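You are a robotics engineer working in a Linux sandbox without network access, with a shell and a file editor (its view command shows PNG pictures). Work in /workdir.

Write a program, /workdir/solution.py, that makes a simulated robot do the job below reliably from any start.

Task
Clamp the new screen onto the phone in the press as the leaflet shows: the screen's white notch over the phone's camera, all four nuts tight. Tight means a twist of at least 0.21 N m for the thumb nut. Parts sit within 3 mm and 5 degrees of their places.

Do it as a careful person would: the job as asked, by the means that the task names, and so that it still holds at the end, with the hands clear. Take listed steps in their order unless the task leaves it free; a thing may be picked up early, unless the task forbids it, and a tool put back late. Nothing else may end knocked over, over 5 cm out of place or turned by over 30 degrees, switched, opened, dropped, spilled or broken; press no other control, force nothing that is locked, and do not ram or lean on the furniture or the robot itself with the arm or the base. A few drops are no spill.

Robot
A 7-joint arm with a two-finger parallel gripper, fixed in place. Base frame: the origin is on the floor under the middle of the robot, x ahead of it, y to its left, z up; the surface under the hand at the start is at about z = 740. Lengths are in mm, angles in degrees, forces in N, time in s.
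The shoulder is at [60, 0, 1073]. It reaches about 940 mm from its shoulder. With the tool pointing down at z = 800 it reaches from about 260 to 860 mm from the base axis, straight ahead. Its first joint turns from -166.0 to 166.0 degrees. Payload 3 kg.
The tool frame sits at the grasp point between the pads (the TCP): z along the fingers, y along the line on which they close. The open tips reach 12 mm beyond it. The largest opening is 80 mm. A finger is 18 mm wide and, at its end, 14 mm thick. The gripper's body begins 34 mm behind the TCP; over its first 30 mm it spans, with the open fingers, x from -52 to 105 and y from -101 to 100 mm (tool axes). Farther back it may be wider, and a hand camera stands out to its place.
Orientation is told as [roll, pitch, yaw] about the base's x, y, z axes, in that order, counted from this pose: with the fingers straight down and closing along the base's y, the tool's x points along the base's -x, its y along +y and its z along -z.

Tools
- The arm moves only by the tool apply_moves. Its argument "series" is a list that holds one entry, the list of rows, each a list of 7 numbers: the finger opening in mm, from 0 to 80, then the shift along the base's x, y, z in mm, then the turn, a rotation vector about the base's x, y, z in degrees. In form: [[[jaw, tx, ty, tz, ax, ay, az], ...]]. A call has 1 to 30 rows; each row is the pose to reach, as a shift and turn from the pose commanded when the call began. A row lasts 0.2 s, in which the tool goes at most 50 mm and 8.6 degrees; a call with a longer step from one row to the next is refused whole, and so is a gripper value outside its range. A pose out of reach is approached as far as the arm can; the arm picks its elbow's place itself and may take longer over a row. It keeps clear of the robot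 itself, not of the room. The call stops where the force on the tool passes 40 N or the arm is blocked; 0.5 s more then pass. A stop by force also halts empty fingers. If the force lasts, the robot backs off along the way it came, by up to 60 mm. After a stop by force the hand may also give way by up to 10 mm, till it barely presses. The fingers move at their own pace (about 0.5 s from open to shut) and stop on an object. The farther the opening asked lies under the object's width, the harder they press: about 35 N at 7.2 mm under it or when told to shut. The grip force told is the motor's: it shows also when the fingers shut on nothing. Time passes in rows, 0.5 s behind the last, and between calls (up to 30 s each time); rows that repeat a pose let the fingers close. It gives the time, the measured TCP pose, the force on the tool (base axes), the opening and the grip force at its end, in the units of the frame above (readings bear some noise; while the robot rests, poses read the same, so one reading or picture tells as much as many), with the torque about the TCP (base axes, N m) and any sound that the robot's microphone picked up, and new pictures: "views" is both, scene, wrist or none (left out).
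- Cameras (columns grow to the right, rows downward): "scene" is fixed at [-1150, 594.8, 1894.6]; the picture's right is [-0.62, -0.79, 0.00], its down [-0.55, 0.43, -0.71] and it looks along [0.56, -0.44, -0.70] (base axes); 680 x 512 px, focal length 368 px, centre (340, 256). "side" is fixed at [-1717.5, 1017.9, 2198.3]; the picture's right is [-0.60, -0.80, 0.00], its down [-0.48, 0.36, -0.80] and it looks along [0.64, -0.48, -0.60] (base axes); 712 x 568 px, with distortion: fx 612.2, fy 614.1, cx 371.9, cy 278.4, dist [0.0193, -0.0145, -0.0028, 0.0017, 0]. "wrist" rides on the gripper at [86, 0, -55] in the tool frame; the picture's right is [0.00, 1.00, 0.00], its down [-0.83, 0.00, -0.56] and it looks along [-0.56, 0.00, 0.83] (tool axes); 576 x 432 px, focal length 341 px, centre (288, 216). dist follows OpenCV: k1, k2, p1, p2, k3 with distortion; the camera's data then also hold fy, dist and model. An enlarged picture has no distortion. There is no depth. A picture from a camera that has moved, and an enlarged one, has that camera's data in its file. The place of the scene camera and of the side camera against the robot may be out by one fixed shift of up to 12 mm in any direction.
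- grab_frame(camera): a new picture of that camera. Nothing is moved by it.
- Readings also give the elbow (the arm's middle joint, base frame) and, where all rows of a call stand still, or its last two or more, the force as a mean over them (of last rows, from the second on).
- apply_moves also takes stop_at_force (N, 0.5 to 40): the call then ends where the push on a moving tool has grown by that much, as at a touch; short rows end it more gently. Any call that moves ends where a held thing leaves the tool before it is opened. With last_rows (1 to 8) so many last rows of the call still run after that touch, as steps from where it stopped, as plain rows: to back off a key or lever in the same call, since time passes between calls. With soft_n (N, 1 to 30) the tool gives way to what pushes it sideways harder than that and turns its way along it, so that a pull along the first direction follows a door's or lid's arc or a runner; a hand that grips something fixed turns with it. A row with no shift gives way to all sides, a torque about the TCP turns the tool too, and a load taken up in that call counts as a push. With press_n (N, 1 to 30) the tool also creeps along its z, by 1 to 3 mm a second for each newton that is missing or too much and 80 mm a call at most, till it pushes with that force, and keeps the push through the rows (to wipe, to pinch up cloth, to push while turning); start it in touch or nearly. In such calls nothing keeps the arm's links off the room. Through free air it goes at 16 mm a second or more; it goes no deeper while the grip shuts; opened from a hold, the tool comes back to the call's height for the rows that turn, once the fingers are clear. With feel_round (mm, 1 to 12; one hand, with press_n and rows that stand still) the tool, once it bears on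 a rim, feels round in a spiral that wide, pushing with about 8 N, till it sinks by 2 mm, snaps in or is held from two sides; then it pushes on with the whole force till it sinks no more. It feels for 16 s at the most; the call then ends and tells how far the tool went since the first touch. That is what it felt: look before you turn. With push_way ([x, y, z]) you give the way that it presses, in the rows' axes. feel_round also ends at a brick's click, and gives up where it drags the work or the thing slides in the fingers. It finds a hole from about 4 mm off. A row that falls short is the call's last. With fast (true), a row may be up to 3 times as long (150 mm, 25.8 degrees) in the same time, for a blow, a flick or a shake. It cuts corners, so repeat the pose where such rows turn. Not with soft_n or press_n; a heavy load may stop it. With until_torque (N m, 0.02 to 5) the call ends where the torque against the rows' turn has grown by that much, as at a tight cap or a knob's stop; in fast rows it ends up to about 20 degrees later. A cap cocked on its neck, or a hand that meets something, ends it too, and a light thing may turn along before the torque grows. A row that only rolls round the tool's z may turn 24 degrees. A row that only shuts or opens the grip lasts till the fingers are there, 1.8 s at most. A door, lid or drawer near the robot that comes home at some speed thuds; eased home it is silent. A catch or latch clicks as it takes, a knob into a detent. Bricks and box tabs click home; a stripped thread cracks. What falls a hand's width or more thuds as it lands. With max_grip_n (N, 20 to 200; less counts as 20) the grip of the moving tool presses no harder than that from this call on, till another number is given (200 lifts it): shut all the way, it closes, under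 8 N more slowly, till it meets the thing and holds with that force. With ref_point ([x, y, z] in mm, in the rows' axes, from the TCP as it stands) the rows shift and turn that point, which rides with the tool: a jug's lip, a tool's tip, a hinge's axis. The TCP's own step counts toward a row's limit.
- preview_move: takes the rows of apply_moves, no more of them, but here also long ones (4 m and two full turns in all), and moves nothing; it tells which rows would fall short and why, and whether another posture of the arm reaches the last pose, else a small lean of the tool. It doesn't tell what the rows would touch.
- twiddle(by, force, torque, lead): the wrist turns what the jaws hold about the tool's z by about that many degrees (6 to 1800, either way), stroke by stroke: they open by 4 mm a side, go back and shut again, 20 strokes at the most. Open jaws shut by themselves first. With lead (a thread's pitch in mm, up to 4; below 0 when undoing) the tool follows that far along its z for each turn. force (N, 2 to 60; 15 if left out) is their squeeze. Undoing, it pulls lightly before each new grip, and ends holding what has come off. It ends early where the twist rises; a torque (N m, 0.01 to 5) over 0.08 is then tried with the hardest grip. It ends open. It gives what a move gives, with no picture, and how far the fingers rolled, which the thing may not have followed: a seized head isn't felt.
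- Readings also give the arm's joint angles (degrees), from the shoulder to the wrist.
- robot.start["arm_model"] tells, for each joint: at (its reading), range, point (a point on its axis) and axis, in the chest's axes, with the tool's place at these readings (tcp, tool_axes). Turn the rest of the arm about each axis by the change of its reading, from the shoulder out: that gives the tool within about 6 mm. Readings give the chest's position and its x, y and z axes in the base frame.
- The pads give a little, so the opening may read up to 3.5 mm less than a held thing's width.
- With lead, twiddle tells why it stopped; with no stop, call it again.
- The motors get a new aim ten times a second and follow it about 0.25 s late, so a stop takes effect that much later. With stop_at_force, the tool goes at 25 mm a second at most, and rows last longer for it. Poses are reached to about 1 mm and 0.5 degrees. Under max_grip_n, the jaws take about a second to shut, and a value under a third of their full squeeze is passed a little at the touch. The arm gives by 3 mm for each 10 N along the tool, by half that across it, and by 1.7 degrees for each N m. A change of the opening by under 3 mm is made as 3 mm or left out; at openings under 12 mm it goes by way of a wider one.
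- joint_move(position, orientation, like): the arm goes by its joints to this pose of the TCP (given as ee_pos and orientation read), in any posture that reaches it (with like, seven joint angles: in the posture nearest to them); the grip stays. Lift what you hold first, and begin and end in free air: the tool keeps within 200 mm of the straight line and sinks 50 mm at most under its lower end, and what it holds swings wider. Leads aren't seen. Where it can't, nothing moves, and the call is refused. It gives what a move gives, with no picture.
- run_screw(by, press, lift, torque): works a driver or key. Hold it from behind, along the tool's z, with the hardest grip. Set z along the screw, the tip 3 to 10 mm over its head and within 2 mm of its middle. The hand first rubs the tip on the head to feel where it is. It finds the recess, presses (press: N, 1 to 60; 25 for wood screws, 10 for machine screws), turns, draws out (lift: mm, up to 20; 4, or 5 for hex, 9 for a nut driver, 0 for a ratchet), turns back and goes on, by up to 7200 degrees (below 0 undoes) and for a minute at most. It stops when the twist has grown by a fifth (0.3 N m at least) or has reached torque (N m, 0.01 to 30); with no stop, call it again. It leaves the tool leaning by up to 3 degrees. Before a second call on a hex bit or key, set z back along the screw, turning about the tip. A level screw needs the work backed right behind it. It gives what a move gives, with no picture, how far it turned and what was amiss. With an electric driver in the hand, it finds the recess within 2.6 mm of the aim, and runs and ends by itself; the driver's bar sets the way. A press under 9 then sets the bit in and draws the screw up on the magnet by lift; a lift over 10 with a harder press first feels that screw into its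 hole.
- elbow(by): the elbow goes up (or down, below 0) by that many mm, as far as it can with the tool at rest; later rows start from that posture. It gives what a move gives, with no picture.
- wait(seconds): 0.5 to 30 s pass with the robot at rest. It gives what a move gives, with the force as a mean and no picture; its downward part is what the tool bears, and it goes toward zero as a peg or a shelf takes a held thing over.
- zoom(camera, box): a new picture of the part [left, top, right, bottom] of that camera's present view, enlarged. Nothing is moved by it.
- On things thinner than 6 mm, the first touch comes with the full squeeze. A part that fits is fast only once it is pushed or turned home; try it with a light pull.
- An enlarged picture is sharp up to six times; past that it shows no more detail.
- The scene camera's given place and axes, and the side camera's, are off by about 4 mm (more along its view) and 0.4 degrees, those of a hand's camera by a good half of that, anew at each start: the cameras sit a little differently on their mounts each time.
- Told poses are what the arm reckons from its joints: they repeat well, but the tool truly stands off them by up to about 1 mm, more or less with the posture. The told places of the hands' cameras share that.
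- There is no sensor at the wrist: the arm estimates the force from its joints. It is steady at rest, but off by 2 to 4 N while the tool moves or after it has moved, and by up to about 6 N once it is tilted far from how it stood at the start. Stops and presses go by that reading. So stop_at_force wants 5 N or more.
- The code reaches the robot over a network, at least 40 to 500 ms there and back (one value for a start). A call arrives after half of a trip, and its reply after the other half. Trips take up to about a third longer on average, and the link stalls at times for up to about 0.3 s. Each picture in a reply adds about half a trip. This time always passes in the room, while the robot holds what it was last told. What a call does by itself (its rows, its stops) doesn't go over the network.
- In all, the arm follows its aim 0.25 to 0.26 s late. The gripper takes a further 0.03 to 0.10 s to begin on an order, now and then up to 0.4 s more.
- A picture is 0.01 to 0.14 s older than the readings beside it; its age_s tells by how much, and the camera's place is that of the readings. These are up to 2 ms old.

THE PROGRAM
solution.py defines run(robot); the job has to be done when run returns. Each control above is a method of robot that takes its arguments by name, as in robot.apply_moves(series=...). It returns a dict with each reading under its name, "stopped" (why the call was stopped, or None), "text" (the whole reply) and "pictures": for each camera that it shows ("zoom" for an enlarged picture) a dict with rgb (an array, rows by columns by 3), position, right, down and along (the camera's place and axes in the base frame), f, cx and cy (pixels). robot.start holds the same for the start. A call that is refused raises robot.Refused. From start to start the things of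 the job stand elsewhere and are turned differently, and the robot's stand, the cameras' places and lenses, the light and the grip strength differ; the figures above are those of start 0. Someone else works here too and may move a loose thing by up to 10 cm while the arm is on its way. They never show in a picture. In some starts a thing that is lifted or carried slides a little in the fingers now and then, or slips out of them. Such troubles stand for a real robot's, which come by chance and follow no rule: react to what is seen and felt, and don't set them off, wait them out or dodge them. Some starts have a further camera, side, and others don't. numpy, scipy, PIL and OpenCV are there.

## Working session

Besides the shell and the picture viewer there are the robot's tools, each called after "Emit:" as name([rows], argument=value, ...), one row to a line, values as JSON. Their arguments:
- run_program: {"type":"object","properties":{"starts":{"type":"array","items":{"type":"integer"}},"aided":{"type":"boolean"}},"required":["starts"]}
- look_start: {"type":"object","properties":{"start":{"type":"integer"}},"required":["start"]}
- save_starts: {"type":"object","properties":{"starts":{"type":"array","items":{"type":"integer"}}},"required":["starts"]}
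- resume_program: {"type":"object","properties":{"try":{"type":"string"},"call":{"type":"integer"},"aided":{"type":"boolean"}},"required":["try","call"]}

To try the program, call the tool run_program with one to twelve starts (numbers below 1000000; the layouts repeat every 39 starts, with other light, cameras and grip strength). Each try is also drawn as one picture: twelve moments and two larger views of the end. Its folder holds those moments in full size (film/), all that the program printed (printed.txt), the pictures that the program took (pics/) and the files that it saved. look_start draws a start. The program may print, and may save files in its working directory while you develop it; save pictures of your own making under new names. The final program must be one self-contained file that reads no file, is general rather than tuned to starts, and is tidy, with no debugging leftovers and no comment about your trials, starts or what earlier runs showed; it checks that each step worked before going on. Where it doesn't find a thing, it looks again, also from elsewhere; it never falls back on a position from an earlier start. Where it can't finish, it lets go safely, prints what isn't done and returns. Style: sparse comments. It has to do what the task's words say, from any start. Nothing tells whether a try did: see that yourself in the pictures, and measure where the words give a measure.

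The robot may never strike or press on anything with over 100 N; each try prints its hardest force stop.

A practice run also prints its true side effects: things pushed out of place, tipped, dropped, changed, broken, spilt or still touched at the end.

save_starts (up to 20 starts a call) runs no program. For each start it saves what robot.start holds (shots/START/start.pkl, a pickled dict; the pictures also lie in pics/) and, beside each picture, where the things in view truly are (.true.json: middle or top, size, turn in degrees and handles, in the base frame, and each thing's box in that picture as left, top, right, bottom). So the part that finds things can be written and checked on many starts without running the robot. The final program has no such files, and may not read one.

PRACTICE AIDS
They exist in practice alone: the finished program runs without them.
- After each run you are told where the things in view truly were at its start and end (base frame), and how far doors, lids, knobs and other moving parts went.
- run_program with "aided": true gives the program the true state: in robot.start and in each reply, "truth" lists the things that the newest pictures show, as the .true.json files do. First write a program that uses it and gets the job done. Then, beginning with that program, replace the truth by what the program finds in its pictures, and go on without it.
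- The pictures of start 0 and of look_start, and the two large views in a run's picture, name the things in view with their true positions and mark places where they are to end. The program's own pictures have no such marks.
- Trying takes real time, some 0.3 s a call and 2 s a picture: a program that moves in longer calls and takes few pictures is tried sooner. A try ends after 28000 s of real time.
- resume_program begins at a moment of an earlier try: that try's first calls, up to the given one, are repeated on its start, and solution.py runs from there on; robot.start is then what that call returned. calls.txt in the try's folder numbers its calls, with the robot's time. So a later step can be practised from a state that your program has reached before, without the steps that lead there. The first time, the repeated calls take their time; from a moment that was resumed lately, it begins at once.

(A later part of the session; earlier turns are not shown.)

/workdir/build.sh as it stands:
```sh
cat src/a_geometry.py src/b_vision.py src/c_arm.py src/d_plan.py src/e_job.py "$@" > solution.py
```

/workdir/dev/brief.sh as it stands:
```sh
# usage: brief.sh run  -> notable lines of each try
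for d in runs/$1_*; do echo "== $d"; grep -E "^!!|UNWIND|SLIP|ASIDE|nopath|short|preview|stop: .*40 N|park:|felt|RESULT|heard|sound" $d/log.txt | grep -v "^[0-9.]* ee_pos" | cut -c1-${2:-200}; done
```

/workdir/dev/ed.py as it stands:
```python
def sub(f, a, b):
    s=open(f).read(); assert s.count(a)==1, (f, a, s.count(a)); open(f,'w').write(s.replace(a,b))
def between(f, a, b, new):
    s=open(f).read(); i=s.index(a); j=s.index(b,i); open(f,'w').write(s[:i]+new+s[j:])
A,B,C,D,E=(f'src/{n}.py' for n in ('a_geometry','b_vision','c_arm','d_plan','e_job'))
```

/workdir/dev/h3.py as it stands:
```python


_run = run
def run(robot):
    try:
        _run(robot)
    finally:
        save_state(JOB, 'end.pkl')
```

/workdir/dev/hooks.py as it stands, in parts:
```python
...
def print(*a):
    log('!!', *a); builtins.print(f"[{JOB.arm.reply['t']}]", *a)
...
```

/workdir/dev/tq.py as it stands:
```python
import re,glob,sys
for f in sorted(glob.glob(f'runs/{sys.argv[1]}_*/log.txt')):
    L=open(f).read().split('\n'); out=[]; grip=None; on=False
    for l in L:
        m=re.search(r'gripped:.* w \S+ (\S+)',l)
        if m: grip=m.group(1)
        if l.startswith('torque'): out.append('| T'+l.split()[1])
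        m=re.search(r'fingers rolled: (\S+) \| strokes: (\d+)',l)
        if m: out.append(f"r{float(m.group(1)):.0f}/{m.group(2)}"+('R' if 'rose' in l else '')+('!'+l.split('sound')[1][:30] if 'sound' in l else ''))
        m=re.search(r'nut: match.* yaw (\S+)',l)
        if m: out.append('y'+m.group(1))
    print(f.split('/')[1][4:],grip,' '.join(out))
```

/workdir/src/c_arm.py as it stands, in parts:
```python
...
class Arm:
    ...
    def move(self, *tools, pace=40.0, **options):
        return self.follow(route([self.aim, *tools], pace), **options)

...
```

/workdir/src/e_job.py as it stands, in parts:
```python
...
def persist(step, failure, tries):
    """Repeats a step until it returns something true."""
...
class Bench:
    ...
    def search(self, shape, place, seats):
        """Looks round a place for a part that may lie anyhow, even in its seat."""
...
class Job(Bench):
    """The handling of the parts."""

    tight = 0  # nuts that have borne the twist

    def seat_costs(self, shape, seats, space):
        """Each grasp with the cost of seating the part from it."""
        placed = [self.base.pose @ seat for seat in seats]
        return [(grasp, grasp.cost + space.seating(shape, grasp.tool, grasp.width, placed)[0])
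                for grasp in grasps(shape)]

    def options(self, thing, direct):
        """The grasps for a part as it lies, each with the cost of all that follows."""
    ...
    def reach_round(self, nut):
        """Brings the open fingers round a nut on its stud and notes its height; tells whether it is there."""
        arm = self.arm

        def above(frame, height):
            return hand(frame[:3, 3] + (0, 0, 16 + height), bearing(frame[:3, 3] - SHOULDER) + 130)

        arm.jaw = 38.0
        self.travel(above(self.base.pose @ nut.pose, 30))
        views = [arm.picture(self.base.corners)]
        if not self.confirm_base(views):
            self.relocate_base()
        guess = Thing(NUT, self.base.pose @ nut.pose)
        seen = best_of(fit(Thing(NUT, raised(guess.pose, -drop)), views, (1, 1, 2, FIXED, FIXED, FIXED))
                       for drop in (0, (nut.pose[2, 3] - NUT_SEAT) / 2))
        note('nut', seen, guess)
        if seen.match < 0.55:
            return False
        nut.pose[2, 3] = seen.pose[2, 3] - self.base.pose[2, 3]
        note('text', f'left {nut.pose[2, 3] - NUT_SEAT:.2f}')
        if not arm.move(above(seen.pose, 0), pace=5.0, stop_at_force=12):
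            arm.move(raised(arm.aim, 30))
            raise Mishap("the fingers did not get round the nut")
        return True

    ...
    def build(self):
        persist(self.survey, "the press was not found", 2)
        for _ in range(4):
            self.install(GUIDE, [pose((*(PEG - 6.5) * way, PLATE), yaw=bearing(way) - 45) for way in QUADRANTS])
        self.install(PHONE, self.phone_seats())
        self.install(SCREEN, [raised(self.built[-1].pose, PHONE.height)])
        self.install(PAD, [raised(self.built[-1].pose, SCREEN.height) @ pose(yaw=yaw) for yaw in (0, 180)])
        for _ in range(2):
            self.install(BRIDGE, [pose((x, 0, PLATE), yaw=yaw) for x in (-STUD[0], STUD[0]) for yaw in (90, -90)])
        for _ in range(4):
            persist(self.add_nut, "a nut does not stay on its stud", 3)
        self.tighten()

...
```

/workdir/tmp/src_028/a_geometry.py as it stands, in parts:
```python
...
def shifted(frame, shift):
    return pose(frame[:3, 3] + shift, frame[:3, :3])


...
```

Emit:
run_program(starts=[117,118,119,120,121,123])

```text
start 117: the program ran to its end; ended at 1513 s after 506 calls; force stops 0; side effects: none; picture: runs/036_start117/film.png
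truly, at the start (base frame, mm): press base middle [291.0, 439.0, 773.0], turned -151.0 degrees; corner guide middle [30.0, 546.0, 756.0], turned 138.0 degrees; corner guide middle [59.0, 614.0, 756.0], turned -9.0 degrees; corner guide middle [115.0, 663.0, 756.0], turned 156.0 degrees; corner guide middle [-16.0, 508.0, 753.0], turned 1.0 degrees; screenless phone middle [238.0, 689.0, 750.0], turned -50.0 degrees; new screen middle [166.0, 583.0, 755.0], turned -45.0 degrees; rubber press pad middle [626.0, 260.0, 751.0], turned -156.0 degrees; clamp bridge middle [396.0, 337.0, 762.0], turned 130.0 degrees; clamp bridge middle [514.0, 21.0, 759.0], turned -96.0 degrees; thumb nut middle [540.0, 123.0, 753.0], turned 91.0 degrees; thumb nut middle [407.0, 189.0, 753.0], turned 40.0 degrees; thumb nut middle [670.0, 187.0, 753.0], turned 55.0 degrees; thumb nut middle [470.0, 288.0, 753.0], turned -86.0 degrees; grey work mat middle [318.0, 431.0, 747.0], turned -45.0 degrees
truly, at the end (base frame, mm): press base middle [291.0, 434.0, 773.0], turned -152.0 degrees; corner guide middle [224.0, 431.0, 768.0], turned 118.0 degrees; corner guide middle [358.0, 438.0, 768.0], turned -62.0 degrees; corner guide middle [331.0, 488.0, 768.0], turned 29.0 degrees; corner guide middle [251.0, 381.0, 768.0], turned -152.0 degrees; screenless phone middle [292.0, 435.0, 762.0], turned -152.0 degrees; new screen middle [291.0, 435.0, 768.0], turned -152.0 degrees; rubber press pad middle [292.0, 435.0, 774.0], turned -152.0 degrees; clamp bridge middle [268.0, 422.0, 774.0], turned -151.0 degrees; clamp bridge middle [314.0, 447.0, 774.0], turned 29.0 degrees; thumb nut middle [334.0, 410.0, 797.0], turned 108.0 degrees; thumb nut middle [294.0, 484.0, 797.0], turned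 53.0 degrees; thumb nut middle [288.0, 385.0, 797.0], turned 105.0 degrees; thumb nut middle [248.0, 459.0, 797.0], turned -70.0 degrees; grey work mat middle [318.0, 431.0, 747.0], turned -45.0 degrees; screen press leaflet middle [469.0, 728.0, 873.0], turned -50.0 degrees
Trying again: the corner guide was not seen in its seat.
Trying again: the clamp bridge slipped out of the fingers.
Trying again: the thumb nut has moved in the fingers.
The screen is clamped and all four nuts are tight.

start 118: the program ran to its end; ended at 1362 s after 462 calls; force stops 0; side effects: none; picture: runs/036_start118/film.png
truly, at the start (base frame, mm): press base middle [390.0, 535.0, 773.0], turned -98.0 degrees; corner guide middle [133.0, 589.0, 756.0], turned -152.0 degrees; corner guide middle [91.0, 726.0, 756.0], turned -156.0 degrees; corner guide middle [206.0, 799.0, 756.0], turned 68.0 degrees; corner guide middle [67.0, 778.0, 756.0], turned -127.0 degrees; screenless phone middle [311.0, 728.0, 750.0], turned -41.0 degrees; new screen middle [237.0, 654.0, 755.0], turned -45.0 degrees; rubber press pad middle [615.0, 424.0, 751.0], turned -48.0 degrees; clamp bridge middle [264.0, 456.0, 762.0], turned 48.0 degrees; clamp bridge middle [625.0, 245.0, 762.0], turned 42.0 degrees; thumb nut middle [502.0, 192.0, 753.0], turned 157.0 degrees; thumb nut middle [559.0, 223.0, 753.0], turned -169.0 degrees; thumb nut middle [728.0, 279.0, 753.0], turned 59.0 degrees; thumb nut middle [563.0, 139.0, 753.0], turned 125.0 degrees
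truly, at the end (base frame, mm): press base middle [390.0, 530.0, 773.0], turned -98.0 degrees; corner guide middle [353.0, 474.0, 768.0], turned 173.0 degrees; corner guide middle [409.0, 465.0, 768.0], turned -98.0 degrees; corner guide middle [370.0, 594.0, 768.0], turned 81.0 degrees; corner guide middle [427.0, 585.0, 768.0], turned -9.0 degrees; screenless phone middle [389.0, 530.0, 762.0], turned -98.0 degrees; new screen middle [390.0, 530.0, 768.0], turned -98.0 degrees; rubber press pad middle [390.0, 530.0, 774.0], turned -98.0 degrees; clamp bridge middle [386.0, 504.0, 774.0], turned -98.0 degrees; clamp bridge middle [394.0, 555.0, 774.0], turned -98.0 degrees; thumb nut middle [352.0, 561.0, 797.0], turned 172.0 degrees; thumb nut middle [344.0, 510.0, 797.0], turned -144.0 degrees; thumb nut middle [435.0, 549.0, 797.0], turned 82.0 degrees; thumb nut middle [427.0, 498.0, 797.0], turned 143.0 degrees; grey work mat middle [389.0, 502.0, 747.0], turned -45.0 degrees; screen press leaflet middle [645.0, 704.0, 873.0], turned -35.0 degrees
The screen is clamped and all four nuts are tight.

start 119: the program ran to its end; ended at 1557 s after 541 calls; force stops 0; side effects: none; picture: runs/036_start119/film.png
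truly, at the start (base frame, mm): press base middle [416.0, 499.0, 773.0], turned 169.0 degrees; corner guide middle [242.0, 679.0, 756.0], turned 128.0 degrees; corner guide middle [-4.0, 737.0, 756.0], turned 24.0 degrees; corner guide middle [133.0, 532.0, 756.0], turned 142.0 degrees; corner guide middle [46.0, 757.0, 756.0], turned 148.0 degrees; screenless phone middle [186.0, 790.0, 750.0], turned 57.0 degrees; new screen middle [166.0, 654.0, 755.0], turned -45.0 degrees; rubber press pad middle [631.0, 242.0, 751.0], turned -139.0 degrees; clamp bridge middle [234.0, 378.0, 762.0], turned 39.0 degrees; clamp bridge middle [395.0, 250.0, 762.0], turned -153.0 degrees; thumb nut middle [515.0, 404.0, 753.0], turned 36.0 degrees; thumb nut middle [547.0, 354.0, 753.0], turned -20.0 degrees; thumb nut middle [518.0, 103.0, 753.0], turned -169.0 degrees; thumb nut middle [618.0, 339.0, 753.0], turned 100.0 degrees; grey work mat middle [318.0, 502.0, 747.0], turned -45.0 degrees; screen press leaflet middle [563.0, 723.0, 873.0], turned -44.0 degrees
truly, at the end (base frame, mm): press base middle [416.0, 498.0, 773.0], turned 169.0 degrees; corner guide middle [481.0, 514.0, 768.0], turned -11.0 degrees; corner guide middle [470.0, 458.0, 768.0], turned -101.0 degrees; corner guide middle [351.0, 483.0, 768.0], turned 169.0 degrees; corner guide middle [362.0, 539.0, 768.0], turned 81.0 degrees; screenless phone middle [416.0, 499.0, 762.0], turned -12.0 degrees; new screen middle [417.0, 499.0, 768.0], turned -11.0 degrees; rubber press pad middle [417.0, 499.0, 774.0], turned 168.0 degrees; clamp bridge middle [391.0, 504.0, 774.0], turned -12.0 degrees; clamp bridge middle [442.0, 494.0, 774.0], turned 168.0 degrees; thumb nut middle [399.0, 545.0, 797.0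], turned 13.0 degrees; thumb nut middle [382.0, 462.0, 797.0], turned -2.0 degrees; thumb nut middle [450.0, 534.0, 797.0], turned -154.0 degrees; thumb nut middle [433.0, 452.0, 797.0], turned 119.0 degrees; grey work mat middle [318.0, 502.0, 747.0], turned -45.0 degrees; screen press leaflet middle [563.0, 723.0, 873.0], turned -44.0 degrees
Trying again: the corner guide was not seen in its seat.
Trying again: the fingers did not get hold of the corner guide.
Trying again: the phone slipped out of the fingers.
Trying again: the phone slipped out of the fingers.
The screen is clamped and all four nuts are tight.

start 120: the program ran to its end; ended at 1366 s after 442 calls; force stops 0; side effects: none; picture: runs/036_start120/film.png
truly, at the start (base frame, mm): press base middle [469.0, 23.0, 773.0], turned -89.0 degrees; corner guide middle [310.0, 310.0, 756.0], turned -65.0 degrees; corner guide middle [405.0, 404.0, 756.0], turned -175.0 degrees; corner guide middle [441.0, 484.0, 756.0], turned 85.0 degrees; corner guide middle [350.0, 159.0, 756.0], turned -16.0 degrees; screenless phone middle [597.0, 74.0, 750.0], turned -84.0 degrees; new screen middle [480.0, 278.0, 755.0], turned -90.0 degrees; rubber press pad middle [367.0, -161.0, 751.0], turned -110.0 degrees; clamp bridge middle [322.0, -30.0, 762.0], turned -23.0 degrees; clamp bridge middle [503.0, -196.0, 762.0], turned 4.0 degrees; thumb nut middle [414.0, -337.0, 753.0], turned -90.0 degrees; thumb nut middle [550.0, -271.0, 753.0], turned 36.0 degrees; thumb nut middle [575.0, -323.0, 753.0], turned -10.0 degrees; thumb nut middle [389.0, -261.0, 753.0], turned -68.0 degrees; grey work mat middle [481.0, 63.0, 747.0], turned -90.0 degrees
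truly, at the end (base frame, mm): press base middle [468.0, 24.0, 773.0], turned -89.0 degrees; corner guide middle [498.0, -36.0, 768.0], turned -88.0 degrees; corner guide middle [441.0, -37.0, 768.0], turned -179.0 degrees; corner guide middle [438.0, 84.0, 768.0], turned 92.0 degrees; corner guide middle [495.0, 85.0, 768.0], turned 0.0 degrees; screenless phone middle [468.0, 23.0, 762.0], turned -89.0 degrees; new screen middle [467.0, 23.0, 768.0], turned -89.0 degrees; rubber press pad middle [468.0, 24.0, 774.0], turned -89.0 degrees; clamp bridge middle [469.0, -2.0, 774.0], turned -88.0 degrees; clamp bridge middle [468.0, 50.0, 774.0], turned 91.0 degrees; thumb nut middle [427.0, -3.0, 797.0], turned -74.0 degrees; thumb nut middle [510.0, 51.0, 797.0], turned 49.0 degrees; thumb nut middle [511.0, -1.0, 797.0], turned 10.0 degrees; thumb nut middle [426.0, 49.0, 797.0], turned -47.0 degrees; grey work mat middle [481.0, 63.0, 747.0], turned -90.0 degrees; screen press leaflet middle [803.0, 110.0, 873.0], turned -93.0 degrees
The screen is clamped and all four nuts are tight.

start 121: the program ran to its end; ended at 1350 s after 451 calls; force stops 0; side effects: none; picture: runs/036_start121/film.png
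truly, at the start (base frame, mm): press base middle [308.0, 515.0, 773.0], turned 152.0 degrees; corner guide middle [-79.0, 628.0, 756.0], turned -53.0 degrees; corner guide middle [49.0, 660.0, 756.0], turned -42.0 degrees; corner guide middle [89.0, 720.0, 756.0], turned -34.0 degrees; corner guide middle [7.0, 709.0, 756.0], turned -19.0 degrees; screenless phone middle [205.0, 693.0, 750.0], turned -41.0 degrees; new screen middle [131.0, 619.0, 755.0], turned -45.0 degrees; rubber press pad middle [593.0, 349.0, 751.0], turned 93.0 degrees; clamp bridge middle [243.0, 334.0, 762.0], turned -11.0 degrees; clamp bridge middle [633.0, 241.0, 762.0], turned -29.0 degrees; thumb nut middle [499.0, 83.0, 753.0], turned -159.0 degrees; thumb nut middle [512.0, 178.0, 753.0], turned -7.0 degrees; thumb nut middle [542.0, 259.0, 753.0], turned 104.0 degrees; thumb nut middle [431.0, 169.0, 753.0], turned -39.0 degrees
truly, at the end (base frame, mm): press base middle [307.0, 515.0, 773.0], turned 152.0 degrees; corner guide middle [240.0, 518.0, 768.0], turned 152.0 degrees; corner guide middle [374.0, 512.0, 768.0], turned -28.0 degrees; corner guide middle [267.0, 569.0, 768.0], turned 62.0 degrees; corner guide middle [347.0, 462.0, 768.0], turned -118.0 degrees; screenless phone middle [307.0, 516.0, 762.0], turned -28.0 degrees; new screen middle [307.0, 515.0, 768.0], turned -28.0 degrees; rubber press pad middle [307.0, 515.0, 774.0], turned 152.0 degrees; clamp bridge middle [330.0, 503.0, 774.0], turned -28.0 degrees; clamp bridge middle [285.0, 528.0, 774.0], turned -28.0 degrees; thumb nut middle [350.0, 540.0, 797.0], turned -125.0 degrees; thumb nut middle [304.0, 564.0, 797.0], turned 28.0 degrees; thumb nut middle [310.0, 466.0, 797.0], turned 100.0 degrees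; thumb nut middle [264.0, 490.0, 797.0], turned -1.0 degrees; grey work mat middle [283.0, 467.0, 747.0], turned -45.0 degrees; screen press leaflet middle [468.0, 705.0, 873.0], turned -42.0 degrees
The screen is clamped and all four nuts are tight.

start 123: the program ran to its end; ended at 1312 s after 432 calls; force stops 0; side effects: none; picture: runs/036_start123/film.png
truly, at the start (base frame, mm): press base middle [367.0, 563.0, 773.0], turned 117.0 degrees; corner guide middle [106.0, 658.0, 756.0], turned 133.0 degrees; corner guide middle [150.0, 639.0, 756.0], turned 111.0 degrees; corner guide middle [184.0, 475.0, 756.0], turned 73.0 degrees; corner guide middle [164.0, 557.0, 756.0], turned -54.0 degrees; screenless phone middle [259.0, 792.0, 750.0], turned -48.0 degrees; new screen middle [216.0, 676.0, 755.0], turned -45.0 degrees; rubber press pad middle [649.0, 397.0, 751.0], turned -2.0 degrees; clamp bridge middle [420.0, 353.0, 762.0], turned 164.0 degrees; clamp bridge middle [558.0, 326.0, 762.0], turned 26.0 degrees; thumb nut middle [445.0, 240.0, 753.0], turned -154.0 degrees; thumb nut middle [684.0, 280.0, 753.0], turned -77.0 degrees; thumb nut middle [568.0, 156.0, 753.0], turned -127.0 degrees; thumb nut middle [512.0, 265.0, 753.0], turned -57.0 degrees
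truly, at the end (base frame, mm): press base middle [366.0, 558.0, 773.0], turned 117.0 degrees; corner guide middle [364.0, 625.0, 768.0], turned 28.0 degrees; corner guide middle [369.0, 491.0, 768.0], turned -153.0 degrees; corner guide middle [313.0, 598.0, 768.0], turned 119.0 degrees; corner guide middle [420.0, 517.0, 768.0], turned -64.0 degrees; screenless phone middle [367.0, 558.0, 762.0], turned -63.0 degrees; new screen middle [367.0, 558.0, 768.0], turned -63.0 degrees; rubber press pad middle [367.0, 559.0, 774.0], turned 117.0 degrees; clamp bridge middle [379.0, 535.0, 774.0], turned 117.0 degrees; clamp bridge middle [355.0, 581.0, 774.0], turned -63.0 degrees; thumb nut middle [416.0, 554.0, 797.0], turned -140.0 degrees; thumb nut middle [392.0, 600.0, 797.0], turned -48.0 degrees; thumb nut middle [341.0, 515.0, 797.0], turned -99.0 degrees; thumb nut middle [317.0, 561.0, 797.0], turned -26.0 degrees; grey work mat middle [367.0, 522.0, 747.0], turned -45.0 degrees; screen press leaflet middle [559.0, 771.0, 873.0], turned -48.0 degrees
The screen is clamped and all four nuts are tight.
```

View /workdir/runs/036_start118/film.png

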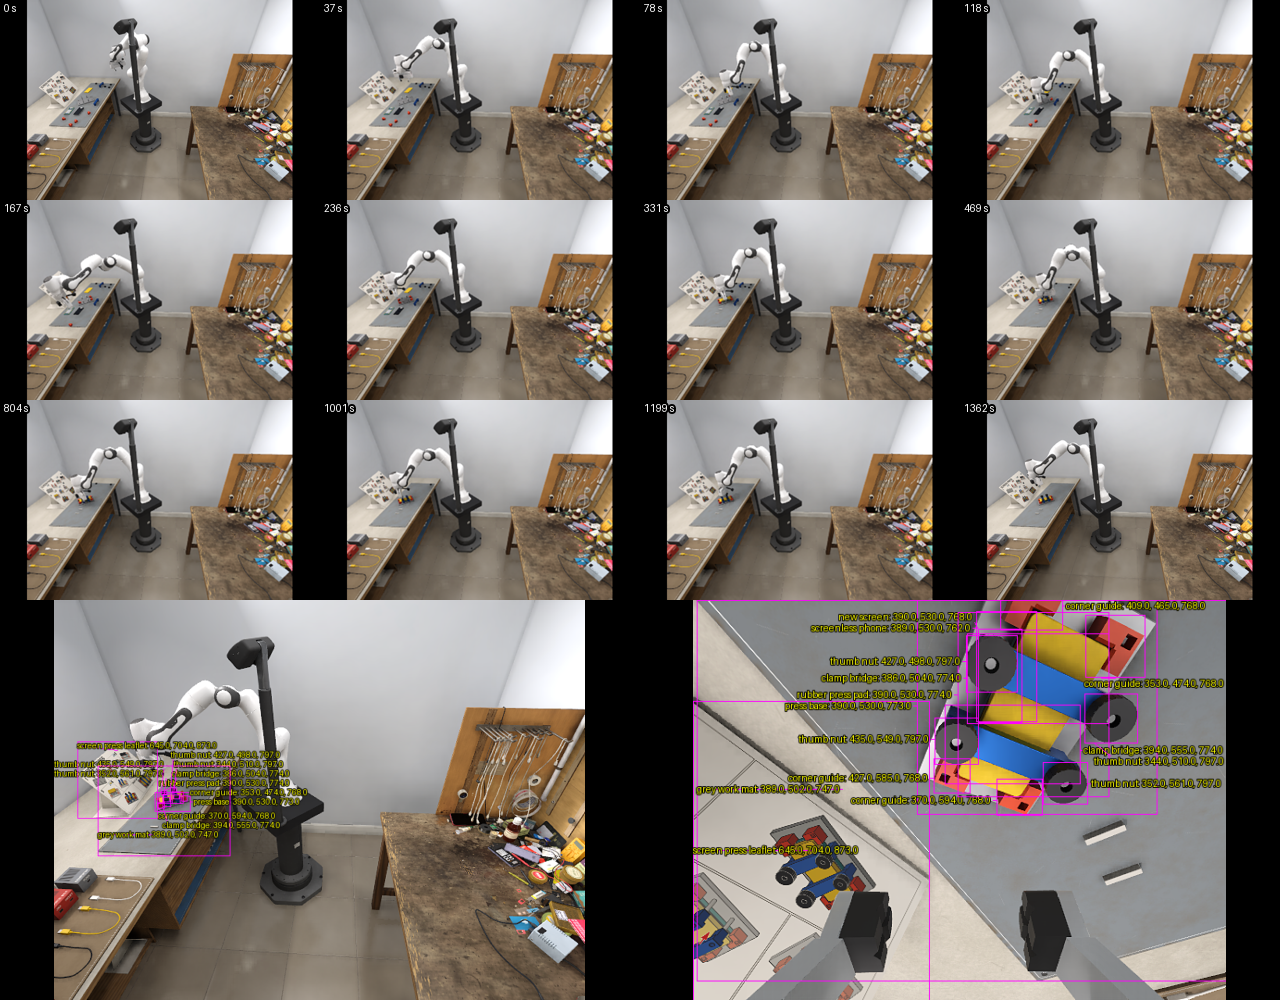

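```bash
cd /workdir && for d in runs/035_start*; do echo $d $(grep "base: match" $d/log.txt | python3 -c "
import sys,re
import numpy as np
L=[(float(l.split()[0]),np.array(re.search(r'at \[([^\]]*)\]',l).group(1).split(),float)) for l in sys.stdin]
p0=L[0][1]
print(' '.join('%d:%.0f,%.0f'%(t,*(p-p0)[:2]) for t,p in L[::4]+L[-1:]))
"); done; ls runs/036_start118 runs/036_start118/film
```

```text
runs/035_start13 66:0,0 211:-0,0 351:0,0 556:-1,-0 750:-0,-1 945:-0,-1 1138:-1,-1 1203:-1,-2 1272:-1,-3 1272:-1,-3
runs/035_start15 68:0,0 204:-0,0 413:-0,1 616:0,-0 807:-1,-1 1000:-2,-1 1191:-2,-0 1259:-2,-0 1332:-2,-1 1332:-2,-1
runs/035_start16 67:0,0 241:-0,0 439:-0,-0 645:-1,-1 842:-1,-1 1036:-1,-1 1227:-2,-1 1292:-2,-2 1361:-3,-2 1361:-3,-2
runs/035_start19 67:0,0 202:1,0 337:1,-0 542:0,-0 736:-1,-2 930:-1,-2 1131:-2,-2 1195:-2,-3 1266:-3,-5 1266:-3,-5
runs/035_start23 95:0,0 274:0,0 423:-0,1 632:-0,0 831:-0,-0 1031:-1,-1 1229:-1,-1 1293:-1,-0 1367:-1,-0 1367:-1,-0
runs/035_start24 79:0,0 275:0,0 431:0,0 642:1,0 852:1,0 1050:0,0 1249:0,0 1355:-0,0 1431:0,-1 1449:0,-1
runs/035_start26 73:0,0 222:-1,0 398:-0,0 650:-0,1 851:-1,0 1045:-1,0 1240:-3,-1 1313:-3,-1 1385:-4,-2 1385:-4,-2
runs/035_start27 82:0,0 260:0,-1 458:-0,-1 673:-1,-1 880:-0,-1 1083:-0,-1 1285:-0,-1 1357:0,-1 1434:0,-1 1434:0,-1
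runs/035_start28 114:0,0 265:0,-0 438:0,-1 653:1,-0 856:0,-0 1071:0,-1 1271:1,-2 1336:0,-2 1410:1,-2 1410:1,-2
runs/035_start5 64:0,0 218:-0,-0 357:0,-0 504:1,-0 702:0,-0 900:1,-0 1099:1,-0 1261:0,0 1338:0,-0 1373:0,0
runs/035_start7 66:0,0 227:-0,-1 368:-1,-1 577:0,-0 777:0,-1 978:0,-1 1177:-0,-1 1241:0,-1 1312:0,-1 1312:0,-1
runs/035_start9 73:0,0 283:0,0 476:0,0 724:-0,1 924:0,-0 1126:-0,-1 1325:0,-1 1392:-0,-0 1464:-0,-1 1464:-0,-1
runs/036_start118:
calls.txt
film
film.png
pics
printed.txt
solution.py

runs/036_start118/film:
00_0s.png
01_37s.png
02_78s.png
03_118s.png
04_167s.png
05_236s.png
06_331s.png
07_469s.png
08_804s.png
09_1001s.png
10_1199s.png
11_1362s.png
```

```bash
cd /workdir && cp -r src tmp/src_036 && python3 - <<'E'
exec(open('dev/ed.py').read())
sub(E, """        if not arm.move(above(seen.pose, 0), pace=5.0, stop_at_force=12):
""", """        # A grip draws the press along a little, so the hand errs toward where the press stood.
        back = (self.home - self.base.middle).clip(-1.2, 1.2) * (1, 1, 0)
        if not arm.move(above(shifted(seen.pose, back), 0), pace=5.0, stop_at_force=12):
""")
sub(E, """        for _ in range(4):
            persist(self.add_nut""", """        self.home = self.base.middle
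        for _ in range(4):
            persist(self.add_nut""")
sub(E, """    tight = 0  # nuts that have borne the twist
""", """    home = None  # where the press stood before any nut was turned
    tight = 0  # nuts that have borne the twist
""")
E
sh build.sh dev/hooks.py dev/h3.py
```

```text
(no output)
```

Emit:
run_program(starts=[118,123,19,26], aided=true)

```text
start 118: the program ran to its end; ended at 1357 s after 457 calls; force stops 0; side effects: none; picture: runs/037_start118/film.png
truly, at the start (base frame, mm): press base middle [390.0, 535.0, 773.0], turned -98.0 degrees; corner guide middle [133.0, 589.0, 756.0], turned -152.0 degrees; corner guide middle [91.0, 726.0, 756.0], turned -156.0 degrees; corner guide middle [206.0, 799.0, 756.0], turned 68.0 degrees; corner guide middle [67.0, 778.0, 756.0], turned -127.0 degrees; screenless phone middle [311.0, 728.0, 750.0], turned -41.0 degrees; new screen middle [237.0, 654.0, 755.0], turned -45.0 degrees; rubber press pad middle [615.0, 424.0, 751.0], turned -48.0 degrees; clamp bridge middle [264.0, 456.0, 762.0], turned 48.0 degrees; clamp bridge middle [625.0, 245.0, 762.0], turned 42.0 degrees; thumb nut middle [502.0, 192.0, 753.0], turned 157.0 degrees; thumb nut middle [559.0, 223.0, 753.0], turned -169.0 degrees; thumb nut middle [728.0, 279.0, 753.0], turned 59.0 degrees; thumb nut middle [563.0, 139.0, 753.0], turned 125.0 degrees
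truly, at the end (base frame, mm): press base middle [389.0, 533.0, 773.0], turned -97.0 degrees; corner guide middle [353.0, 477.0, 768.0], turned 173.0 degrees; corner guide middle [410.0, 469.0, 768.0], turned -98.0 degrees; corner guide middle [368.0, 597.0, 768.0], turned 82.0 degrees; corner guide middle [425.0, 590.0, 768.0], turned -9.0 degrees; screenless phone middle [389.0, 534.0, 762.0], turned -97.0 degrees; new screen middle [389.0, 533.0, 768.0], turned -98.0 degrees; rubber press pad middle [389.0, 534.0, 774.0], turned -97.0 degrees; clamp bridge middle [386.0, 508.0, 774.0], turned -97.0 degrees; clamp bridge middle [393.0, 559.0, 774.0], turned -97.0 degrees; thumb nut middle [344.0, 513.0, 797.0], turned 176.0 degrees; thumb nut middle [351.0, 564.0, 797.0], turned -143.0 degrees; thumb nut middle [434.0, 553.0, 797.0], turned 84.0 degrees; thumb nut middle [427.0, 502.0, 797.0], turned 146.0 degrees; grey work mat middle [389.0, 502.0, 747.0], turned -45.0 degrees; screen press leaflet middle [645.0, 704.0, 873.0], turned -35.0 degrees
[1357.1] The screen is clamped and all four nuts are tight.

start 123: the program ran to its end; ended at 1330 s after 433 calls; force stops 0; side effects: none; picture: runs/037_start123/film.png
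truly, at the start (base frame, mm): press base middle [367.0, 563.0, 773.0], turned 117.0 degrees; corner guide middle [106.0, 658.0, 756.0], turned 133.0 degrees; corner guide middle [150.0, 639.0, 756.0], turned 111.0 degrees; corner guide middle [184.0, 475.0, 756.0], turned 73.0 degrees; corner guide middle [164.0, 557.0, 756.0], turned -54.0 degrees; screenless phone middle [259.0, 792.0, 750.0], turned -48.0 degrees; new screen middle [216.0, 676.0, 755.0], turned -45.0 degrees; rubber press pad middle [649.0, 397.0, 751.0], turned -2.0 degrees; clamp bridge middle [420.0, 353.0, 762.0], turned 164.0 degrees; clamp bridge middle [558.0, 326.0, 762.0], turned 26.0 degrees; thumb nut middle [445.0, 240.0, 753.0], turned -154.0 degrees; thumb nut middle [684.0, 280.0, 753.0], turned -77.0 degrees; thumb nut middle [568.0, 156.0, 753.0], turned -127.0 degrees; thumb nut middle [512.0, 265.0, 753.0], turned -57.0 degrees
truly, at the end (base frame, mm): press base middle [367.0, 562.0, 773.0], turned 117.0 degrees; corner guide middle [365.0, 629.0, 768.0], turned 25.0 degrees; corner guide middle [369.0, 495.0, 768.0], turned -153.0 degrees; corner guide middle [315.0, 604.0, 768.0], turned 117.0 degrees; corner guide middle [420.0, 521.0, 768.0], turned -63.0 degrees; screenless phone middle [367.0, 562.0, 762.0], turned -63.0 degrees; new screen middle [368.0, 562.0, 768.0], turned -63.0 degrees; rubber press pad middle [367.0, 563.0, 774.0], turned 117.0 degrees; clamp bridge middle [379.0, 540.0, 774.0], turned 117.0 degrees; clamp bridge middle [356.0, 586.0, 774.0], turned -63.0 degrees; thumb nut middle [393.0, 604.0, 797.0], turned -131.0 degrees; thumb nut middle [341.0, 520.0, 797.0], turned -49.0 degrees; thumb nut middle [318.0, 566.0, 797.0], turned -99.0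 degrees; thumb nut middle [417.0, 558.0, 797.0], turned -33.0 degrees; grey work mat middle [367.0, 522.0, 747.0], turned -45.0 degrees; screen press leaflet middle [559.0, 771.0, 873.0], turned -48.0 degrees
[1329.6] The screen is clamped and all four nuts are tight.

start 19: the program ran to its end; ended at 1281 s after 437 calls; force stops 0; side effects: none; picture: runs/037_start19/film.png
truly, at the start (base frame, mm): press base middle [479.0, 270.0, 773.0], turned 105.0 degrees; corner guide middle [299.0, 424.0, 754.0], turned 16.0 degrees; corner guide middle [520.0, 545.0, 756.0], turned 48.0 degrees; corner guide middle [408.0, 546.0, 756.0], turned 105.0 degrees; corner guide middle [307.0, 644.0, 756.0], turned 75.0 degrees; screenless phone middle [585.0, 445.0, 750.0], turned -86.0 degrees; new screen middle [480.0, 445.0, 755.0], turned -90.0 degrees; rubber press pad middle [623.0, -46.0, 751.0], turned 13.0 degrees; clamp bridge middle [388.0, 45.0, 762.0], turned 76.0 degrees; clamp bridge middle [466.0, -8.0, 762.0], turned -92.0 degrees; thumb nut middle [496.0, -138.0, 753.0], turned -109.0 degrees; thumb nut middle [417.0, -117.0, 753.0], turned 138.0 degrees; thumb nut middle [598.0, -141.0, 753.0], turned -161.0 degrees; thumb nut middle [331.0, -150.0, 753.0], turned 39.0 degrees
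truly, at the end (base frame, mm): press base middle [478.0, 270.0, 773.0], turned 105.0 degrees; corner guide middle [434.0, 321.0, 768.0], turned 105.0 degrees; corner guide middle [490.0, 335.0, 768.0], turned 16.0 degrees; corner guide middle [466.0, 203.0, 768.0], turned -165.0 degrees; corner guide middle [522.0, 218.0, 768.0], turned -75.0 degrees; screenless phone middle [478.0, 269.0, 762.0], turned -76.0 degrees; new screen middle [478.0, 269.0, 768.0], turned -75.0 degrees; rubber press pad middle [478.0, 269.0, 774.0], turned 105.0 degrees; clamp bridge middle [484.0, 244.0, 774.0], turned 106.0 degrees; clamp bridge middle [471.0, 295.0, 774.0], turned -75.0 degrees; thumb nut middle [525.0, 255.0, 797.0], turned -69.0 degrees; thumb nut middle [431.0, 284.0, 797.0], turned 172.0 degrees; thumb nut middle [512.0, 306.0, 797.0], turned -119.0 degrees; thumb nut middle [444.0, 234.0, 797.0], turned 75.0 degrees; grey work mat middle [480.0, 230.0, 747.0], turned -90.0 degrees; screen press leaflet middle [803.0, 181.0, 873.0], turned -90.0 degrees
[1281.4] The screen is clamped and all four nuts are tight.

start 26: the program ran to its end; ended at 1380 s after 441 calls; force stops 0; side effects: none; picture: runs/037_start26/film.png
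truly, at the start (base frame, mm): press base middle [552.0, 79.0, 773.0], turned -171.0 degrees; corner guide middle [393.0, 9.0, 756.0], turned -7.0 degrees; corner guide middle [362.0, 109.0, 756.0], turned -13.0 degrees; corner guide middle [345.0, 421.0, 754.0], turned 124.0 degrees; corner guide middle [423.0, 438.0, 756.0], turned -88.0 degrees; screenless phone middle [673.0, 422.0, 750.0], turned 0.0 degrees; new screen middle [526.0, 345.0, 755.0], turned -90.0 degrees; rubber press pad middle [641.0, -110.0, 751.0], turned -107.0 degrees; clamp bridge middle [421.0, -306.0, 759.0], turned -134.0 degrees; clamp bridge middle [615.0, -269.0, 762.0], turned 148.0 degrees; thumb nut middle [551.0, -129.0, 753.0], turned -85.0 degrees; thumb nut middle [404.0, -167.0, 753.0], turned 42.0 degrees; thumb nut middle [385.0, -80.0, 753.0], turned -108.0 degrees; thumb nut middle [526.0, -203.0, 753.0], turned 109.0 degrees; grey work mat middle [526.0, 130.0, 747.0], turned -90.0 degrees; screen press leaflet middle [840.0, 74.0, 873.0], turned -95.0 degrees
truly, at the end (base frame, mm): press base middle [550.0, 78.0, 773.0], turned -171.0 degrees; corner guide middle [606.0, 116.0, 768.0], turned 9.0 degrees; corner guide middle [615.0, 60.0, 768.0], turned -81.0 degrees; corner guide middle [486.0, 97.0, 768.0], turned 99.0 degrees; corner guide middle [495.0, 41.0, 768.0], turned -171.0 degrees; screenless phone middle [551.0, 78.0, 762.0], turned -171.0 degrees; new screen middle [551.0, 77.0, 768.0], turned -171.0 degrees; rubber press pad middle [551.0, 78.0, 774.0], turned -171.0 degrees; clamp bridge middle [525.0, 74.0, 774.0], turned 9.0 degrees; clamp bridge middle [576.0, 82.0, 774.0], turned -171.0 degrees; thumb nut middle [570.0, 124.0, 797.0],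 turned -81.0 degrees; thumb nut middle [531.0, 33.0, 797.0], turned 85.0 degrees; thumb nut middle [582.0, 41.0, 797.0], turned -111.0 degrees; thumb nut middle [518.0, 116.0, 797.0], turned 116.0 degrees; grey work mat middle [526.0, 130.0, 747.0], turned -90.0 degrees; screen press leaflet middle [840.0, 74.0, 873.0], turned -95.0 degrees
[1380.2] The screen is clamped and all four nuts are tight.
```

```bash
cd /workdir && python3 dev/tq.py 037 | head -30; sh dev/brief.sh 037 140; grep "fingers rolled" runs/037_start26/log.txt | tail -9 | cut -c1-330; sh build.sh dev/hooks.py dev/h3.py dev/drop.py
```

```text
start118 29.9 r300/3 y-62 r1160/7 y-136 r689/6R y-127 r300/3 y-104 r1160/7 y177 r689/6R y-170 r300/3 y165 r1160/7 y83 r675/6R y103 r300/3 y-132 r1160/7 y149 r701/6R y169 y-126 r2/2R y170 r11/2R y-170 r2/2R y103 r15/2R y-121 r90/2 y152 r90/2 y-161 r90/2 y101 r90/2
start123 22.0 r300/3 y40 r1160/7 y-50 r682/6R y-27 r300/3 y-65 r1150/7 y-127 r725/6R y-118 r300/3 y24 r1160/7 y-46 r700/6R y-37 r300/3 y-21 r1160/7 y-87 r707/6R y-96 y-96 r0/2R y-27 r12/2R y-37 r59/2R y-117 r21/2R y-99 r90/2 y-31 r90/2 y-47 r90/2 y-124 r90/2
start19 33.6 r300/3 y-109 r1170/7 y160 r685/6R y-170 r300/3 y5 r1170/7 y-89 r685/6R y-52 r300/3 y-32 r1170/7 y-129 r685/6R y-103 r300/3 y156 r1170/7 y66 r684/6R y91 y-52 r11/2R y-170 r2/2R y-103 r16/2R y91 r1/2R y-61 r90/2 y-175 r90/2 y-110 r90/2 y92 r90/2
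start26 21.2 r300/3 y-10 r1170/7 y-105 r684/6R y-67 r300/3 y-36 r1170/7 y-113 r699/6R y-102 r300/3 y-168 r1170/7 y104 r696/6R y128 r300/3 y157 r1170/7 y66 r684/6R y97 y-67 r11/2R y97 r2/2R y127 r77/2R y-101 r90/2 y-109 r63/3R y-73 r90/2 y95 r90/2 y116 r90/2 y-111 r90/2
== runs/037_start118
178.4   park: match 1.00 at [113.68 730.41 756.76] moved [0. 0. 0.] [0. 0. 0.]  #28
221.8   felt: off [ 0.22 -0.48 -0.2 ] [-0.01 -0.13 -0.17] F [-0.3, -0.4, 2.7] w 25.6 30.2 q7 -8.3 stopped in row 6: it sank and bears again,
!! The screen is clamped and all four nuts are tight.
== runs/037_start123
86.7   felt: off [-0.1  -0.84  0.34] [-0.13  0.09  0.09] F [-0.5, 0.7, 0.8] w 25.7 22.3 q7 -31.0 stopped in row 6: it sank and bears again, 
!! The screen is clamped and all four nuts are tight.
== runs/037_start19
142.5 UNWIND [-30.6, 23.0, 50.5, 143.3, -40.1, 28.0, -51.2]
!! The screen is clamped and all four nuts are tight.
== runs/037_start26
86.6   felt: off [-0.2   0.48  0.87] [ 0.01 -0.1  -0.18] F [-1.1, -1.2, -0.1] w 25.5 20.7 q7 11.4 stopped in row 6: it sank and bears again,
124.5   felt: off [-0.14 -0.45 -0.14] [ 0.19  0.06 -0.15] F [-0.2, -1.0, -0.6] w 25.8 21.2 q7 -5.2 stopped in row 6: it sank and bears again
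!! The screen is clamped and all four nuts are tight.
1209.3 ee_pos: [569.5, 124.4, 806.4] | orientation: [0.0, 0.0, 129.7] | torque: [0.03, -0.02, 0.03] | gripper_width: 41.4 | fingers rolled: 11.0 | strokes: 2 | stopped: the twist at the wrist rose to the torque asked for
1230.3 ee_pos: [531.9, 32.9, 805.4] | orientation: [0.0, 0.0, 118.0] | torque: [-0.07, 0.03, 0.14] | gripper_width: 42.6 | fingers rolled: 2.0 | strokes: 2 | stopped: the twist at the wrist rose to the torque asked for
1256.0 ee_pos: [517.9, 115.4, 806.0] | orientation: [0.0, -0.3, 93.0] | torque: [-0.08, 0.08, 0.07] | gripper_width: 40.7 | fingers rolled: 77.0 | strokes: 2 | stopped: the twist at the wrist rose to the torque asked for
1281.8 ee_pos: [582.8, 41.7, 806.3] | orientation: [0.0, 0.2, 85.4] | torque: [0.05, 0.12, 0.12] | gripper_width: 41.4 | fingers rolled: 90.0 | strokes: 2
1306.9 ee_pos: [582.6, 40.6, 805.4] | orientation: [0.0, 0.0, 45.8] | torque: [-0.09, -0.07, -0.02] | gripper_width: 40.7 | fingers rolled: 63.0 | strokes: 3 | stopped: the twist at the wrist rose to the torque asked for
1324.6 ee_pos: [569.2, 123.7, 805.8] | orientation: [-0.1, -0.2, 53.7] | torque: [-0.11, 0.15, 0.05] | gripper_width: 42.6 | fingers rolled: 90.0 | strokes: 2
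1341.7 ee_pos: [531.2, 32.5, 805.3] | orientation: [0.0, 0.2, 44.2] | torque: [-0.08, -0.04, -0.01] | gripper_width: 42.2 | fingers rolled: 90.0 | strokes: 2
1359.1 ee_pos: [518.2, 113.7, 806.2] | orientation: [0.1, -0.2, 54.1] | torque: [-0.06, 0.06, 0.08] | gripper_width: 41.0 | fingers rolled: 90.0 | strokes: 2
1375.2 ee_pos: [582.7, 40.3, 805.3] | orientation: [0.0, -0.2, 44.5] | torque: [-0.09, 0.15, 0.04] | gripper_width: 39.5 | fingers rolled: 90.0 | strokes: 2
```

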